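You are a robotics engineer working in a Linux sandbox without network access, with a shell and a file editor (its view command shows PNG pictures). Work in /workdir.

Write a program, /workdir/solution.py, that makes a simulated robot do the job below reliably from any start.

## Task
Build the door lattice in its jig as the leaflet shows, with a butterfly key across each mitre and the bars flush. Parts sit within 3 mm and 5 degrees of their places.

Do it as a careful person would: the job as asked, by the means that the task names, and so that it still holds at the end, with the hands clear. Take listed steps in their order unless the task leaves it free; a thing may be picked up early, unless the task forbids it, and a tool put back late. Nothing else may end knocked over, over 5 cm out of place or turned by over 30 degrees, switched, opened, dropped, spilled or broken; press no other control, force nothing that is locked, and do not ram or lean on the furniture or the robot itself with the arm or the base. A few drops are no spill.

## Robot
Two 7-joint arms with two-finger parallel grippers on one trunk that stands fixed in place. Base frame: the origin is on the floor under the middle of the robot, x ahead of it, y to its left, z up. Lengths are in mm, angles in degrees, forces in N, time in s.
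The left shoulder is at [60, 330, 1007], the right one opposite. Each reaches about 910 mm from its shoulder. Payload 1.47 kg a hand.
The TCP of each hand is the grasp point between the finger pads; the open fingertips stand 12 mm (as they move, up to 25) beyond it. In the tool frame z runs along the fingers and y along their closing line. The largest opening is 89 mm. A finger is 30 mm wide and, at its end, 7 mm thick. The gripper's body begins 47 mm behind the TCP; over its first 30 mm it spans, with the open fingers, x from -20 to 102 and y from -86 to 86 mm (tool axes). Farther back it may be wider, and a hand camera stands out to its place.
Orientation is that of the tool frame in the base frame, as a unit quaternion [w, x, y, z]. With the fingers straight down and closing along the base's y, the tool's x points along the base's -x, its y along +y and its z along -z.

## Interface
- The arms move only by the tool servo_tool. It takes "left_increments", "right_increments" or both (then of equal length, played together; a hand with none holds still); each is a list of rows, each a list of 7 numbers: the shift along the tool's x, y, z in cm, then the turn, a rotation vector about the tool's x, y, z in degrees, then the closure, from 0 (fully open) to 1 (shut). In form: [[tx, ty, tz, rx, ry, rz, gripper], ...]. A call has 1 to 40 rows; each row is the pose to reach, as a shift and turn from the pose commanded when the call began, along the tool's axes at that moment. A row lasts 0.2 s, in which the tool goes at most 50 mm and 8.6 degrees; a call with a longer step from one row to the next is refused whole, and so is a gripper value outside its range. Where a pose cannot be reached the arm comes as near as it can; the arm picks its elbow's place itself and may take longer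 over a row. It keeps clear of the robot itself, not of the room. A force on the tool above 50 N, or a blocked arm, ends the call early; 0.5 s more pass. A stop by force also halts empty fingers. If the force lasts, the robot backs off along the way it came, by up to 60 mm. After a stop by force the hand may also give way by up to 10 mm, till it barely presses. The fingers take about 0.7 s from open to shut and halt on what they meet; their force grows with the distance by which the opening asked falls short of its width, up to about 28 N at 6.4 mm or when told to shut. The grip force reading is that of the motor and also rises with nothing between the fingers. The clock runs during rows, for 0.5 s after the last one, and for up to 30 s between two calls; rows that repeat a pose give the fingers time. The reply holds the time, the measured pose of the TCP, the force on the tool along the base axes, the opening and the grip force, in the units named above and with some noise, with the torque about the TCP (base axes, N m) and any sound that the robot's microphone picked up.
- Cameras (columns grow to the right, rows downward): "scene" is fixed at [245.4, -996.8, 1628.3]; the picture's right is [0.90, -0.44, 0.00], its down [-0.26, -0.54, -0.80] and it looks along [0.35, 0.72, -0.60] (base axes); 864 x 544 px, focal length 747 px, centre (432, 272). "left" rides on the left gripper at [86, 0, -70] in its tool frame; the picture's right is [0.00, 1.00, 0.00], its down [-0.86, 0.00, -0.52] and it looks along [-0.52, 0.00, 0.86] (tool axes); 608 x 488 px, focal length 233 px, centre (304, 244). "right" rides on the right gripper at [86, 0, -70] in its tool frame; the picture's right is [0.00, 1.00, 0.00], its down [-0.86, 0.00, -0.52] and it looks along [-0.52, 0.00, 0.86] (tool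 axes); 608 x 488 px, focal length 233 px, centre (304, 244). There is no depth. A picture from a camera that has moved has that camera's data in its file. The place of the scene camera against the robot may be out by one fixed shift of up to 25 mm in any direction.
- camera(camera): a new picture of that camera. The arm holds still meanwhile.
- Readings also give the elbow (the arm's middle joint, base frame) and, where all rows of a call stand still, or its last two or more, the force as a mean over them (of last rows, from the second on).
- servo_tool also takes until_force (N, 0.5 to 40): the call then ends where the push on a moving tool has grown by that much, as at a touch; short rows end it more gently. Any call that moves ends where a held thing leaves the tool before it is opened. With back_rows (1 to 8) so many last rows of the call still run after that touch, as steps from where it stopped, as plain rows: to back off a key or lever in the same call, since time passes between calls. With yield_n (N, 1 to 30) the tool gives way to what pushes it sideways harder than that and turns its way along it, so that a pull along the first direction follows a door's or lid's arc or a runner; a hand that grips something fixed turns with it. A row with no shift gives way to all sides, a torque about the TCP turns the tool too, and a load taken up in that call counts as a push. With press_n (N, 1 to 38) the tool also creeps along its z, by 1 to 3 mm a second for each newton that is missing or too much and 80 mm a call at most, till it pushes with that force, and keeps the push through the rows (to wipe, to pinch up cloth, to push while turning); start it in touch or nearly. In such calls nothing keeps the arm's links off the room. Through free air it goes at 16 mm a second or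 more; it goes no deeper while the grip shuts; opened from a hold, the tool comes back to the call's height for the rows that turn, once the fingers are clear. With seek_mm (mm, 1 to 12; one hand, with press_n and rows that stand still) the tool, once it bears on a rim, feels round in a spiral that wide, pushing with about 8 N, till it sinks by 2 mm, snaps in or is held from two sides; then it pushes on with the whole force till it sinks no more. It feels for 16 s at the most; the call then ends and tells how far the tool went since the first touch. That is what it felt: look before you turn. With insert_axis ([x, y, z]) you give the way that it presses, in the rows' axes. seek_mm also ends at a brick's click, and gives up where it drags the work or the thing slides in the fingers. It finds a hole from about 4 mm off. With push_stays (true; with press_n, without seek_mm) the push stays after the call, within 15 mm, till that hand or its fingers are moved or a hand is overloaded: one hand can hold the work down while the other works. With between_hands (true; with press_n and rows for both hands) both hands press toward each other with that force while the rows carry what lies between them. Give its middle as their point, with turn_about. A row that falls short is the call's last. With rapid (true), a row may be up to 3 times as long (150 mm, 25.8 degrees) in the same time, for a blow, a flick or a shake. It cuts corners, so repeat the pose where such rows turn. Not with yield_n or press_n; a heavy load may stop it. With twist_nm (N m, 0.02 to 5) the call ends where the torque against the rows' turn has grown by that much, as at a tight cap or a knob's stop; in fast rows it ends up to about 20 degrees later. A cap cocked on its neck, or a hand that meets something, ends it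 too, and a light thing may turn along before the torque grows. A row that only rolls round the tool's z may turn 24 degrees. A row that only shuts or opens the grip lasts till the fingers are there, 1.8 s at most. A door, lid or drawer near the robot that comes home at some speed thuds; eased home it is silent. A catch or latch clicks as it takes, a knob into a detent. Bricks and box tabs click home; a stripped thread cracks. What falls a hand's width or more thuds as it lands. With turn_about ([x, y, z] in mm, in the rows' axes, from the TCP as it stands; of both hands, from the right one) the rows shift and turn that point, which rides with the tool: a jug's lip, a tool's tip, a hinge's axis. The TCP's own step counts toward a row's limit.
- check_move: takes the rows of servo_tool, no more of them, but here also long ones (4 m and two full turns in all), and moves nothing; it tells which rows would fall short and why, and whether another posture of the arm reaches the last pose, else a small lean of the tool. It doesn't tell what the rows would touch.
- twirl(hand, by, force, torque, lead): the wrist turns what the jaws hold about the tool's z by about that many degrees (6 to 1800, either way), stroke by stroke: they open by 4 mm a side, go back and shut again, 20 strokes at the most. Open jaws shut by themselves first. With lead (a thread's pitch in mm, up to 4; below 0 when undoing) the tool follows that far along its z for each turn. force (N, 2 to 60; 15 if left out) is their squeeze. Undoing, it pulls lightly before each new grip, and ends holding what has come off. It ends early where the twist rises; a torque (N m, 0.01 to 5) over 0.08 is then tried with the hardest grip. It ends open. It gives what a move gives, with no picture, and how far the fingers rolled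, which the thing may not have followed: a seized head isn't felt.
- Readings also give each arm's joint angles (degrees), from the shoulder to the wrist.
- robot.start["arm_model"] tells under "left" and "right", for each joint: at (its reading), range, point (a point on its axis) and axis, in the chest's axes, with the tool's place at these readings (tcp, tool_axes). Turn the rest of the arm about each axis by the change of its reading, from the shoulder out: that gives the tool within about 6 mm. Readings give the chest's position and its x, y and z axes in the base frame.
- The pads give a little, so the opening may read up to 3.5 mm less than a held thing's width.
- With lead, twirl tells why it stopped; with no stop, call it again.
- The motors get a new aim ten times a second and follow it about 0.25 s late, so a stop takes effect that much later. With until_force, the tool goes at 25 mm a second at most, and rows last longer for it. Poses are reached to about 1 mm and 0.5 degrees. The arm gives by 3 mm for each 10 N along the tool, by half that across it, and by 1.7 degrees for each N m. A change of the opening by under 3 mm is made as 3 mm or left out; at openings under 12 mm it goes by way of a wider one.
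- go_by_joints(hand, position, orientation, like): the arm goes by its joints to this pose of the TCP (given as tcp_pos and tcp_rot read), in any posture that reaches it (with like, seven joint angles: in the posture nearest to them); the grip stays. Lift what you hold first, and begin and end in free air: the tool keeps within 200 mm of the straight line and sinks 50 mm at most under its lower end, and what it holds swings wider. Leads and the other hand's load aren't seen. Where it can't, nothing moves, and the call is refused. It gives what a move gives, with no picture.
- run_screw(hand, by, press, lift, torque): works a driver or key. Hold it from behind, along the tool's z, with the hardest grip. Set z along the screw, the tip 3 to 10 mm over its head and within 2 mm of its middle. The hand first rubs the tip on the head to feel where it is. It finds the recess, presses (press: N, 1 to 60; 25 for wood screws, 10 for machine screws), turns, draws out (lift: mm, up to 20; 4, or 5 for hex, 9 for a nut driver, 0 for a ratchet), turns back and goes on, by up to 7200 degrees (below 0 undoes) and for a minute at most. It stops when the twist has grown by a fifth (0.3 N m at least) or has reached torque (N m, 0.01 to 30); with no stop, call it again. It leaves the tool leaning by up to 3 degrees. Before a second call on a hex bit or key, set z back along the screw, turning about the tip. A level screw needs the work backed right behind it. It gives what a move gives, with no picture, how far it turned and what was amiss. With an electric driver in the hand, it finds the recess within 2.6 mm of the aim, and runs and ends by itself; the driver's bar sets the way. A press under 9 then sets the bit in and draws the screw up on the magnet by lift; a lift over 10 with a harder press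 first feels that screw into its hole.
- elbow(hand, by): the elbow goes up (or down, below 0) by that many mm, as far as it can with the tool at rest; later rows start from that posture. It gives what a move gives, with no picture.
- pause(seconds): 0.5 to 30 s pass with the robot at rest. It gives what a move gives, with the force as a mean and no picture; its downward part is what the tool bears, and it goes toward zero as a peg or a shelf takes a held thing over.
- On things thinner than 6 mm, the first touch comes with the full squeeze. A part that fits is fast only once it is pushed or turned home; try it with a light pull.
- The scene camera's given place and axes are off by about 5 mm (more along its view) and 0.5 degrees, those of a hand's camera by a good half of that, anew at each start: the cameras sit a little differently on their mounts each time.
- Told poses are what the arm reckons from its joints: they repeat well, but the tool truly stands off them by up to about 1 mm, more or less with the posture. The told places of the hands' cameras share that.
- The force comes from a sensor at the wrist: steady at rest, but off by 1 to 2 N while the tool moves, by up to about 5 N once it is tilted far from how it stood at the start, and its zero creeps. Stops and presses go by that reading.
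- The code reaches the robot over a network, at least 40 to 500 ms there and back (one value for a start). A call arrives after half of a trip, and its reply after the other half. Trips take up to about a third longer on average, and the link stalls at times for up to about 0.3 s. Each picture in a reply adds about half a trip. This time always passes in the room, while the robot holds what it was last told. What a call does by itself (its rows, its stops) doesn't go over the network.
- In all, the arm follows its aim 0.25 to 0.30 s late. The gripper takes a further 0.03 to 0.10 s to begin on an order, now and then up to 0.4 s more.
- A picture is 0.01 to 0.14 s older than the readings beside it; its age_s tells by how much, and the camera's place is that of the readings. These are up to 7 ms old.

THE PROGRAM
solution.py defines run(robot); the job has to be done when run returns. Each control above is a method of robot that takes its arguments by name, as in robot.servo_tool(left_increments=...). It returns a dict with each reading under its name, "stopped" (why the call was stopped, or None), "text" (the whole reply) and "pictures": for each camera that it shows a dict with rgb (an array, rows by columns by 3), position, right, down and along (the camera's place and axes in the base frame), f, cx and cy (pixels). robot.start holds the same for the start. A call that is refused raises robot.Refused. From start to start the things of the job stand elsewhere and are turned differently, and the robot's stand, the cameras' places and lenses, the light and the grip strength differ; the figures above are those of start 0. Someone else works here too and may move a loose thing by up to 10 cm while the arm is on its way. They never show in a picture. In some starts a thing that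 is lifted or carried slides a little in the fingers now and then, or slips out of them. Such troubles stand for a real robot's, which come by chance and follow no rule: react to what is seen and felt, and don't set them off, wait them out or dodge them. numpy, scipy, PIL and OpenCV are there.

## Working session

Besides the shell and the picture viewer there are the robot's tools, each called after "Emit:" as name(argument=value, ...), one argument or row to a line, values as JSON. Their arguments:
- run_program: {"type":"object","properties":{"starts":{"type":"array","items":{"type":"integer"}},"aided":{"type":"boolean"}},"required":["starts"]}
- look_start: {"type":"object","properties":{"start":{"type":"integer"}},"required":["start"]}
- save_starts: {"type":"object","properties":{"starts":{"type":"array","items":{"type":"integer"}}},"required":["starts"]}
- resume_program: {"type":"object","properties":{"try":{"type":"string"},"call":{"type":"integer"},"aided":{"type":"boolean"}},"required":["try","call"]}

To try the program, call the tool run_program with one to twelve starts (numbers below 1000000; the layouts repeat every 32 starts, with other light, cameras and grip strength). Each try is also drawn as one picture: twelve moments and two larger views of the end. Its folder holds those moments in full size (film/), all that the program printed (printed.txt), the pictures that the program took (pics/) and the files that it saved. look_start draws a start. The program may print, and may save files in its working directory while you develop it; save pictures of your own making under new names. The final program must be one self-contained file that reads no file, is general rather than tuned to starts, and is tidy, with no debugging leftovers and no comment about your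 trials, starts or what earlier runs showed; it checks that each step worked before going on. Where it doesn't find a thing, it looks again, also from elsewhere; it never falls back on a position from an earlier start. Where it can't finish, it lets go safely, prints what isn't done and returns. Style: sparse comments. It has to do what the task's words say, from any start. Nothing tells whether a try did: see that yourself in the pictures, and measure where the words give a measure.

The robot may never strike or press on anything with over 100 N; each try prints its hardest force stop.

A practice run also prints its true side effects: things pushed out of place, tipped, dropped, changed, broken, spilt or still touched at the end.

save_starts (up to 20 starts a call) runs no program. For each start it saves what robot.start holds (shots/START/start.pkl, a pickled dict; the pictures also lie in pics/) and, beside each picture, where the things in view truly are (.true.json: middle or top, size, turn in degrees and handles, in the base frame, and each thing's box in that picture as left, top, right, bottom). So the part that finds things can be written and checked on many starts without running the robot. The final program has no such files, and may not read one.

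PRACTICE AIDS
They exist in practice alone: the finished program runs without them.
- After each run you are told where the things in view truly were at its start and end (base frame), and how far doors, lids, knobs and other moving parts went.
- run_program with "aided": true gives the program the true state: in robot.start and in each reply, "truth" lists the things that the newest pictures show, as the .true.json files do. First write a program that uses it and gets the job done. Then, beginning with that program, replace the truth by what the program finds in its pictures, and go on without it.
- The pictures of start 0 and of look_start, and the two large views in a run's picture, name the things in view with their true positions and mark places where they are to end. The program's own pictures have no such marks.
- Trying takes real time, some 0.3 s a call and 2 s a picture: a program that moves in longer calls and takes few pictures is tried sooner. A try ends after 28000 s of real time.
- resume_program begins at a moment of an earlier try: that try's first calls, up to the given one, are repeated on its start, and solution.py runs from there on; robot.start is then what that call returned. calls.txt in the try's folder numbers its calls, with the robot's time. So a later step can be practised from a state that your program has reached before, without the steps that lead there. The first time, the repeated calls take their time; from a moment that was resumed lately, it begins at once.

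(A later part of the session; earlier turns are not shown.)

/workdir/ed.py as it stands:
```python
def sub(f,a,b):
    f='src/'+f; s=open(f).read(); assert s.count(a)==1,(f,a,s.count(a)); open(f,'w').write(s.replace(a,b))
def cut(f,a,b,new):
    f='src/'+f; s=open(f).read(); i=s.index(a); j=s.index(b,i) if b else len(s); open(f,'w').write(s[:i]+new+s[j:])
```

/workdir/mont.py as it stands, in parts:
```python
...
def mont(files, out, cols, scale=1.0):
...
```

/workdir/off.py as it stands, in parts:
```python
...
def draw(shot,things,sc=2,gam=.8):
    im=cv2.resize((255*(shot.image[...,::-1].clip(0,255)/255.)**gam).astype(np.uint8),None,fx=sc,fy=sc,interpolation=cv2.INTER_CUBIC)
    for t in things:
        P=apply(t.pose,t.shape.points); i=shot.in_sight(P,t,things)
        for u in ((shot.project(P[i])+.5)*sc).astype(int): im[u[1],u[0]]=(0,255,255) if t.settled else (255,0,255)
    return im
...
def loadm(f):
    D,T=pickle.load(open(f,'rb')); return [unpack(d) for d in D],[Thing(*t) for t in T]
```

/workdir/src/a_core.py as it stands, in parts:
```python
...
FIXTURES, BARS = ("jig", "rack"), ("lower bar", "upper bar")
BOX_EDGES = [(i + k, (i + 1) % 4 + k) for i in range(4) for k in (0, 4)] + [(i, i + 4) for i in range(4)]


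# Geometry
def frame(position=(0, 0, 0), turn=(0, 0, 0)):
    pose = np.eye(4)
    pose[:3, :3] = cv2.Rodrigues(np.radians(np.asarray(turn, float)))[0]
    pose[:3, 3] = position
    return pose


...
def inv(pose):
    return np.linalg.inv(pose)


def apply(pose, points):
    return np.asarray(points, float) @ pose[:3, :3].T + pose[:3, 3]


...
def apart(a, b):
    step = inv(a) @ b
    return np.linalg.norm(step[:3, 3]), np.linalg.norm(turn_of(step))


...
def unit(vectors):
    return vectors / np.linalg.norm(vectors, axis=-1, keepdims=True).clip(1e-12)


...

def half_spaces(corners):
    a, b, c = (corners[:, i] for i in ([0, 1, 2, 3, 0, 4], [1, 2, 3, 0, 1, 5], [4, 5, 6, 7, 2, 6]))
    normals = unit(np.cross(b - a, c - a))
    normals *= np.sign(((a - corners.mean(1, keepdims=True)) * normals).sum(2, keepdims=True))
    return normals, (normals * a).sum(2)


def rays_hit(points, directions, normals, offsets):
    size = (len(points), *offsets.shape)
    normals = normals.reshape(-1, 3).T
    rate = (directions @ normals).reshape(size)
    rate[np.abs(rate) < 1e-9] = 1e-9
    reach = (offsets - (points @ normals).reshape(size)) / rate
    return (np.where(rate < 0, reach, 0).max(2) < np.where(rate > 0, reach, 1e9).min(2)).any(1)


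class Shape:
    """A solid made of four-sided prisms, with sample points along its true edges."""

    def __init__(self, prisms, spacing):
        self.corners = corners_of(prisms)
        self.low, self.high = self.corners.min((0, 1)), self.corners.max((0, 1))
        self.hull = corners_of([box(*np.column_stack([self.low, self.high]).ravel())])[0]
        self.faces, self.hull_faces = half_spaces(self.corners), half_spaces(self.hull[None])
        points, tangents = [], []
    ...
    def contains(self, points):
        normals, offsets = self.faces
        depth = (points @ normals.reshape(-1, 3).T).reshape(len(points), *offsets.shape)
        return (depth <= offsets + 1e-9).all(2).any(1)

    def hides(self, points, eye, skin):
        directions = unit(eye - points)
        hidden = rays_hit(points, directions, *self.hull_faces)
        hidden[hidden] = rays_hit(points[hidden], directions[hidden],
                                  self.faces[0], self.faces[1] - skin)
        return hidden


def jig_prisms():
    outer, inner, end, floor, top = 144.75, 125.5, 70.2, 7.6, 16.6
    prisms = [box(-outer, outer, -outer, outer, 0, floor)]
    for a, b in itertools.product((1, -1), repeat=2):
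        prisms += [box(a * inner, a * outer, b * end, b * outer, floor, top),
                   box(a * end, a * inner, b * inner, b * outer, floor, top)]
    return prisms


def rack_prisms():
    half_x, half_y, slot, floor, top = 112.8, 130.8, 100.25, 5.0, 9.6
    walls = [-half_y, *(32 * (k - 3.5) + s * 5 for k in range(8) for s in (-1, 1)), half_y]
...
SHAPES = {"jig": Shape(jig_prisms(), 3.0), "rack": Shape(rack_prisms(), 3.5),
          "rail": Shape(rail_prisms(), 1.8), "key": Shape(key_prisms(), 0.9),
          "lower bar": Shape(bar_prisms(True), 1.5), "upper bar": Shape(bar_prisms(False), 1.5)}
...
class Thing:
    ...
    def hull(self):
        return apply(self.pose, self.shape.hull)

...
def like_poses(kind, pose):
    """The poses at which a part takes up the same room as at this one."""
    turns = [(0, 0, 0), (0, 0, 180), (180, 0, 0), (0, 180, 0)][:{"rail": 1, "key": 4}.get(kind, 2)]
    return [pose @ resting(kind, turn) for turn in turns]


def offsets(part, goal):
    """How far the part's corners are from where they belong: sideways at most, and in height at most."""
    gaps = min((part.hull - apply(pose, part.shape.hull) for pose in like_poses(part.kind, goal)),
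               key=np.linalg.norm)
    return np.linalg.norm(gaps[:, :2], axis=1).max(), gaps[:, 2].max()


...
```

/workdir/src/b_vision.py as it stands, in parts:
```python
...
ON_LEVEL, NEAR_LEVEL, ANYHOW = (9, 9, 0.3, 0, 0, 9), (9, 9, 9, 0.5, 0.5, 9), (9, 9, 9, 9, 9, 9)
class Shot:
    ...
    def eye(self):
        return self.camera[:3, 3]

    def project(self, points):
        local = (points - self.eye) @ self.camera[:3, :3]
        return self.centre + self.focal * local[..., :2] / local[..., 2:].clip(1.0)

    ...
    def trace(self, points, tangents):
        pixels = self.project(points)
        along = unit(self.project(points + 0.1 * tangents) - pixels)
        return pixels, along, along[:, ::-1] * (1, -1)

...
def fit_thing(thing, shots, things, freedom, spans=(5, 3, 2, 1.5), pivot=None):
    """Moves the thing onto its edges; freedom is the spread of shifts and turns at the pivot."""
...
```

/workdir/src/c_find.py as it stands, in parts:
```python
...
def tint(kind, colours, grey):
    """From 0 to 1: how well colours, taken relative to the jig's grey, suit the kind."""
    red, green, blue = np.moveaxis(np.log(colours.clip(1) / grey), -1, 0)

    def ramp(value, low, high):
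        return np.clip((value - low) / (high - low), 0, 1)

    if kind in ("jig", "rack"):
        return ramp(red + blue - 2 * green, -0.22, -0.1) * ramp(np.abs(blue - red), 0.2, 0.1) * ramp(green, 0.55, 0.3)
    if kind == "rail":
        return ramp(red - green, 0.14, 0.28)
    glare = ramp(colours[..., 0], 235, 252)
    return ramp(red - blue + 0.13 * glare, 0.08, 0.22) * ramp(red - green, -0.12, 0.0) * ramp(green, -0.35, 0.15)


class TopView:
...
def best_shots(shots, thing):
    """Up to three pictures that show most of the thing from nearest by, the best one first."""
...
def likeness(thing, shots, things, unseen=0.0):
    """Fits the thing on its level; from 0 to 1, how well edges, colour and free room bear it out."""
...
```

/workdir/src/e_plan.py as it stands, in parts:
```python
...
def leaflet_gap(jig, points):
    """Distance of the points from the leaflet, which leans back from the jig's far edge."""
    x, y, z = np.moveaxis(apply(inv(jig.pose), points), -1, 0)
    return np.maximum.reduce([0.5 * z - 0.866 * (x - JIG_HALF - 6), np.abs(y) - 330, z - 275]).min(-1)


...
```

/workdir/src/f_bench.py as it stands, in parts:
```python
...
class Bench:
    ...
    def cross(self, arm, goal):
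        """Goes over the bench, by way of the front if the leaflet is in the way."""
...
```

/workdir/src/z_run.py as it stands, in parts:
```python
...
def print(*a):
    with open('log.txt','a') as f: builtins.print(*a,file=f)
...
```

View /workdir/tmp/a.png

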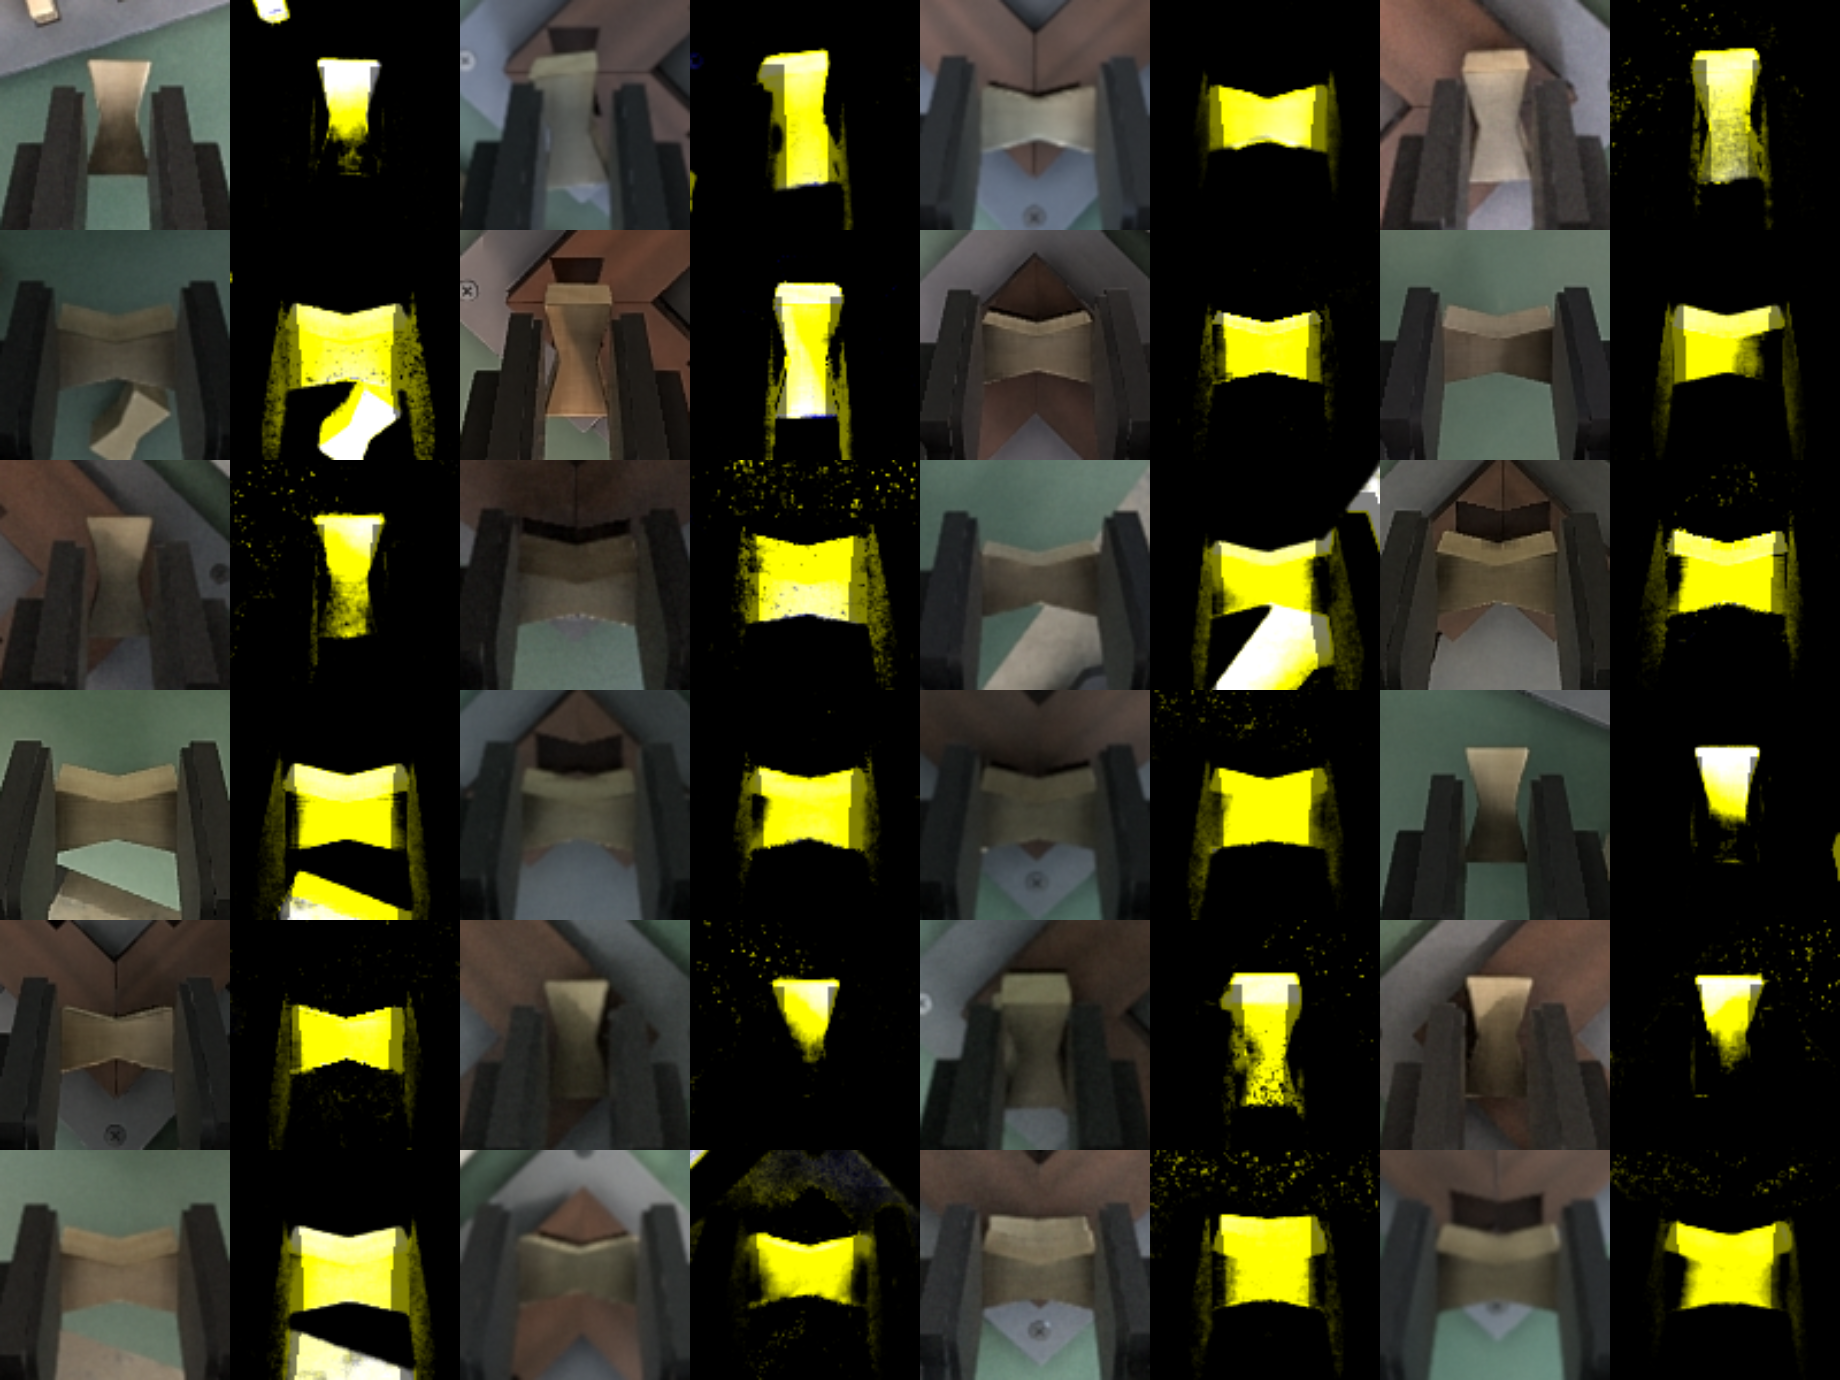

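```bash
cd /workdir && cp -r src tmp/src_022 && cat t1.py par.sh && python - <<'E'
from ed import *
sub('a_core.py','''BOX_EDGES = [(i + k, (i + 1) % 4 + k) for i in range(4) for k in (0, 4)] + [(i, i + 4) for i in range(4)]
''','''BOX_EDGES = [(i + k, (i + 1) % 4 + k) for i in range(4) for k in (0, 4)] + [(i, i + 4) for i in range(4)]
BOX_FACES = np.array([(0, 1, 5, 4), (1, 2, 6, 5), (2, 3, 7, 6), (3, 0, 4, 7), (0, 1, 2, 3), (4, 5, 6, 7)])
''')
cut('a_core.py','def half_spaces','class Shape','''def half_spaces(corners):
    a, b, c, d = (corners[:, index] for index in BOX_FACES.T)
    normals = unit(np.cross(c - a, d - b))
    normals *= np.sign(((a - corners.mean(1, keepdims=True)) * normals).sum(2, keepdims=True))
    return normals, (normals * a).sum(2)


def ray_lengths(points, directions, normals, offsets):
    """How far the rays go before they meet one of the solids; infinite if they meet none."""
    size = (len(directions), *offsets.shape)
    normals = normals.reshape(-1, 3).T
    rate = (directions @ normals).reshape(size)
    rate[np.abs(rate) < 1e-9] = 1e-9
    reach = (offsets - (points @ normals).reshape(len(points), *offsets.shape)) / rate
    enter, leave = np.where(rate < 0, reach, 0).max(2), np.where(rate > 0, reach, 1e9).min(2)
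    return np.where(enter < leave, enter, np.inf).min(1)


''')
cut('a_core.py','    def hides(self','def jig_prisms','''    def hides(self, points, eye, skin):
        directions = unit(eye - points)
        hidden = ray_lengths(points, directions, *self.hull_faces) < np.inf
        hidden[hidden] = ray_lengths(points[hidden], directions[hidden], self.faces[0], self.faces[1] - skin) < np.inf
        return hidden

    def surface(self, count):
        """Points spread over the faces, and their normals, as long as the area that each stands for."""
        a, b, c, d = (self.corners[:, index].reshape(-1, 3) for index in BOX_FACES.T)
        areas = np.cumsum(np.linalg.norm(np.cross(c - a, d - b), axis=1) / 2)
        face = np.searchsorted(areas, (np.arange(count) + 0.5) * areas[-1] / count)
        u, v = (np.arange(count)[:, None] * ratio % 1 for ratio in (0.75488, 0.56984))
        points = (a[face] * u + b[face] * (1 - u)) * v + (d[face] * u + c[face] * (1 - u)) * (1 - v)
        normals = self.faces[0].reshape(-1, 3)[face]
        outer = ~self.contains(points + 0.05 * normals)
        return points[outer], normals[outer] * areas[-1] / count


''')
sub('c_find.py','''    glare = ramp(colours[..., 0], 235, 252)
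    return ramp(red - blue + 0.13 * glare, 0.08, 0.22) * ramp(red - green, -0.12, 0.0) * ramp(green, -0.35, 0.15)
''','''    glare = ramp(colours[..., 0], 235, 252)
    lit, shaded = ramp(green, -0.35, 0.15), ramp(green, -1.1, -0.7) * ramp(2 * green - red - blue, 0.0, 0.08)
    return ramp(red - blue + 0.13 * glare, 0.08, 0.22) * ramp(red - green, -0.12, 0.0) * np.maximum(lit, shaded)
''')
open('src/c_find.py','a').write('''

class Trace:
    """Where a picture shows the colour of a kind of part, though no known thing accounts for it."""

    def __init__(self, shot, kind, things):
        self.shot = shot
        pixels = np.indices(shot.free.shape)[::-1].transpose(1, 2, 0)
        self.rays = unit(np.dstack([(pixels - shot.centre) / shot.focal, np.ones(shot.free.shape)]))
        self.rays = self.rays @ shot.camera[:3, :3].T
        self.depth, alike = np.full(shot.free.shape, np.inf), np.zeros(shot.free.shape, np.uint8)
        for thing in things:
            outline = cv2.convexHull(shot.project(thing.hull).clip(-9999, 9999).astype(np.int32))
            over = np.nonzero(cv2.fillConvexPoly(np.zeros_like(alike), outline, 1) & shot.free)
            depth = ray_lengths(apply(inv(thing.pose), [shot.eye]), self.rays[over] @ thing.pose[:3, :3],
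                                *thing.shape.faces)
            alike[over] = np.where(depth < self.depth[over], thing.pale or thing.kind == kind, alike[over])
            self.depth[over] = np.minimum(depth, self.depth[over])
        self.value = (2 * tint(kind, cv2.GaussianBlur(shot.image, (0, 0), 0.8), shot.grey) - 1) * shot.free
        self.value = np.minimum(self.value, 1.0 - cv2.dilate(alike, np.ones((5, 5))))

    def covered(self, points, normals):
        """For each set of surface points: how much of its outline's area has the colour, less what hasn't."""
        sight = self.shot.eye - points
        distance = np.linalg.norm(sight, axis=-1)
        pixels = np.rint(self.shot.project(points)[..., ::-1]).astype(int).clip(0, np.array(self.value.shape) - 1)
        at = pixels[..., 0], pixels[..., 1]
        facing = (sight * normals).sum(-1).clip(0) / distance
        return (facing * self.value[at] * (distance < self.depth[at] + 2)).sum(-1)


def coverage(traces, surface, poses):
    points, normals = (vectors @ poses[..., :3, :3].swapaxes(-1, -2) for vectors in surface)
    return sum(trace.covered(points + poses[..., None, :3, 3], normals) for trace in traces)


def scattered(random, size, shift, turn):
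    """Random poses with these spreads."""
    poses = np.tile(np.eye(4), (*size, 1, 1))
    turns = Rotation.from_euler("xyz", random.normal(0, turn, (np.prod(size), 3)), degrees=True)
    poses[..., :3, :3], poses[..., :3, 3] = turns.as_matrix().reshape(*size, 3, 3), random.normal(0, shift, (*size, 3))
    return poses


def covering_poses(kind, traces, seeds, random):
    """Unlike poses near the seeds at which the part covers most of the traces, the best one first."""
    shape = SHAPES[kind]
    centre, half = shape.hull.mean(0), (shape.high - shape.low) / 2
    points, normals = shape.surface(240)
    surface = points - centre, normals
    poses = scattered(random, (4000,), 2, (360, 360 if kind == "key" else 7, 360))
    poses[:, :3, 3] += random.choice(seeds, len(poses))
    poses = poses[np.argsort(-coverage(traces, surface, poses))[:64]]
    for count, spread in enumerate(np.geomspace(5, 0.6, 36)):
        steps = scattered(random, (len(poses), 16), spread * np.sqrt(half / 9),
                          np.degrees(1.5 * spread / np.sqrt(half @ half - half ** 2)))
        steps[:, 0] = np.eye(4)
        options = poses[:, None] @ steps
        scores = coverage(traces, surface, options)
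        poses = options[np.arange(len(poses)), scores.argmax(1)][np.argsort(-scores.max(1))[:64 - count]]
    found = []
    for pose in poses @ frame(-centre):
        if all(apart(pose, twin)[1] > 20 for other in found for twin in like_poses(kind, other)):
            found.append(pose)
    return found[:8]
''')
E
cat > t9.py <<'E'
from off import *
ims=[]
for a in sys.argv[1:]:
    r,n,c,kind=a.split(':'); kind={'k':'key','r':'rail','l':'lower bar','u':'upper bar'}[kind]
    S,T=loadm(f'runs/{r}_start{n}/m{int(c):04d}.pkl')
    t0=time.time()
    for p in [t for t in T if not t.settled and t.kind==kind]:
        if likeness(p,S,T,1.0)<.72: T.remove(p)
    level=T[0].pose[2,3]
    traces=[Trace(s,kind,T) for s in S]; t1=time.time()
    random=np.random.default_rng(0)
    P=T[0].pose[:3,3]+random.uniform((-225,-560,0),(200,560,60),(400000,3))
    v=sum(t.covered(P[:,None],unit(t.shot.eye-P)[:,None]) for t in traces)
    seeds=P[(v>1.2)&(leaflet_gap(T[0],P[:,None])>5)]
    print(a,sum(t.kind==kind for t in T),len(seeds))
    if not len(seeds): continue
    F=covering_poses(kind,traces,seeds,random); t2=time.time()
    surf=SHAPES[kind].surface(3000); O=[]
    for f in F:
        t=Thing(kind,f); c0=coverage(traces,surf,f); sh=fit_thing(t,best_shots(S,t),T,ANYHOW,(4,3,2,1.5)); c1=coverage(traces,surf,t.pose); lk=likeness(Thing(kind,t.pose),S,T)
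        O.append((c1,sh,lk,t)); print('  ',round(c0),round(c1),round(sh,2),round(lk,2),t.hull.mean(0).round(),t.pose[2,:3].round(2),t.pose[:3,0].round(2))
    cm=max(o[0] for o in O); t=max(O,key=lambda o:2*o[0]/cm+o[1])[3]
    print('  time',round(t1-t0,1),round(t2-t1,1),round(time.time()-t2,1))
    for s in best_shots(S,t)[:2]:
        u=s.project(t.hull); c0=u.mean(0); h=max(np.ptp(u,axis=0).max()*.6,30); sc=470/(2*h)
        im=draw(s,T+[t],sc); x,y=((c0-h)*sc).astype(int).clip(0); im=im[y:y+470,x:x+470]; ims.append(cv2.copyMakeBorder(im,0,470-im.shape[0],0,470-im.shape[1],0))
mont(ims,'tmp/a.png',4)
E
export OMP_NUM_THREADS=1; python t9.py 022:4:279:k 022:8:271:k 020:1:503:k 020:1:262:r 020:1:359:r 020:0:496:l
```

```text
from off import *
def scene(n):
    jig,S=tour2(n+32); t=time.time(); J=jig.pose[:2,3]; z=jig.pose[2,3]
    T=[jig]; B=(J+(60,0),(305,600))
    def add(kinds,upto,reg,lv,thr=.76,most=14):
        if len(T)>=upto: return
        for sh,th in candidates(kinds,S,T,reg,lv,most=most):
            if sh>thr: T.append(th)
            elif sh>.45: print('  rej',th.kind,np.round(th.notes,2),th.note,th.pose[:3,3])
            if len(T)==upto: break
    add(['rack'],2,B,z,.5); add(['rail'],6,B,z); add(BARS,14,(T[1].pose[:2,3],(115,130)),z+5,most=8); add(BARS,14,B,z); add(['key'],18,B,z)
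    return S,T,time.time()-t
if __name__=='__main__':
  for n in map(int,sys.argv[1:]):
    S,T,t=scene(n); pickle.dump([(t.kind,t.pose) for t in T],open(f'tmp/scene{n}.pkl','wb'))
    print(n,f'{t:.1f}s',len(T),' '.join(j.kind[:3]+'/'.join(str(int(100*v)) for v in j.notes)+(str(j.note) if j.note.min()<.7 and j.kind!='rack' else '') for j in T[1:]))
export OMP_NUM_THREADS=1; (python $1 $(seq 0 15) > tmp/a.txt 2>&1 &  python $1 $(seq 16 31) > tmp/b.txt 2>&1; wait); cat tmp/a.txt tmp/b.txt
022:4:279:k 3 1469
   1711 1687 0.95 1.0 [610. 137. 776.] [-0.28  0.71 -0.64] [ 0.69  0.67 -0.28]
   1672 1563 0.24 0.36 [483.  -7. 735.] [-0.76 -0.22  0.62] [-0.38  0.53 -0.76]
   1676 1568 0.23 0.21 [486.  -1. 741.] [-0.11  0.97  0.23] [-0.03  0.99 -0.11]
   1658 1577 0.16 0.13 [490.   2. 753.] [0.25 0.65 0.72] [-0.01 -0.97  0.25]
   1654 1581 0.3 0.46 [489.   4. 749.] [ 0.81 -0.58  0.05] [ 0.3  -0.5   0.81]
   1671 1581 0.53 0.6 [610. 137. 774.] [ 0.12  0.93 -0.36] [-0.71 -0.69  0.12]
   1646 1608 0.29 0.35 [490.   3. 755.] [0.85 0.26 0.46] [ 0.14 -0.51  0.85]
   1621 1604 0.21 0.1 [486.  -2. 756.] [0.87 0.46 0.18] [-0.48 -0.13  0.87]
  time 0.6 1.9 0.3
022:8:271:k 3 1138
   1695 1703 0.95 1.0 [561. 139. 775.] [-0.01 -0.85  0.52] [ 0.73  0.68 -0.01]
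   1677 1691 0.48 0.57 [561. 139. 775.] [-0.05  0.71  0.71] [ 0.74  0.68 -0.05]
   1674 1699 0.54 0.59 [561. 139. 776.] [-0.01  0.76  0.65] [ 0.73  0.68 -0.01]
   1681 1699 1.0 1.0 [561. 139. 775.] [ 0.02 -0.85 -0.52] [-0.73 -0.68  0.02]
   1614 1593 0.49 0.52 [561. 139. 775.] [ 0.43 -0.82 -0.39] [0.67 0.61 0.43]
   1375 1373 0.07 0.09 [442.  16. 767.] [-0.85 -0.17  0.51] [-0.18  0.5  -0.85]
   1352 1333 0.06 0.19 [446.  21. 799.] [ 0.85  0.51 -0.09] [-0.51  0.07  0.85]
   1351 1340 0.05 0.25 [444.  21. 792.] [-0.82  0.15  0.55] [ 0.56  0.05 -0.82]
  time 0.5 1.8 0.4
020:1:503:k 3 225
   1624 1630 1.0 1.0 [778. 137. 773.] [ 0.02 -0.72  0.7 ] [-0.71  0.7   0.02]
   1604 1604 0.67 0.63 [778. 137. 775.] [0.03 0.82 0.57] [-0.71  0.7   0.03]
   1619 1626 1.0 1.0 [778. 137. 773.] [-0.01  0.72  0.7 ] [ 0.71 -0.7  -0.01]
   1623 1609 0.67 0.67 [778. 137. 775.] [0.02 0.82 0.57] [-0.71  0.7   0.02]
  time 0.5 1.8 0.2
020:1:262:r 3 3417
   9806 8865 0.25 0.0 [707. -17. 745.] [0.19 0.42 0.89] [-0.56  0.81  0.19]
   9431 9814 0.49 0.0 [700.  -1. 752.] [ 0.08  0.26 -0.96] [ 0.59 -0.8   0.08]
   9624 8105 0.32 0.0 [689.  10. 740.] [-0.08 -0.28 -0.96] [-0.59  0.8  -0.08]
   10201 10242 0.99 0.99 [712. -10. 774.] [-0.1   0.07  0.99] [-0.6  0.8 -0.1]
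   9396 9635 0.46 0.0 [703.  -1. 766.] [ 0.1   0.55 -0.83] [ 0.6 -0.8  0.1]
   10027 9936 0.21 0.0 [709. -16. 762.] [ 0.01 -0.4   0.92] [-0.56  0.83  0.01]
  time 0.8 1.4 1.1
020:1:359:r 2 4579
   15105 14541 0.93 0.93 [644. 275. 750.] [-0.  0. -1.] [-0.86 -0.51 -0.  ]
   14732 14310 1.0 1.0 [644. 275. 750.] [0. 0. 1.] [0.86 0.51 0.  ]
   12923 11956 0.44 0.63 [666. 287. 750.] [ 0.    0.01 -1.  ] [0.86 0.51 0.  ]
  time 0.3 1.4 0.3
020:0:496:l 3 2606
   9554 9583 1.0 1.0 [742.  46. 766.] [ 0.11 -0.99 -0.06] [ 0.59 -0.8   0.11]
   9594 9548 1.0 1.0 [742.  46. 766.] [ 0.11 -0.99 -0.02] [ 0.59 -0.8   0.11]
   8542 8563 0.51 0.53 [742.  46. 766.] [0.11 0.99 0.07] [ 0.59 -0.8   0.11]
  time 0.9 1.7 0.3
```

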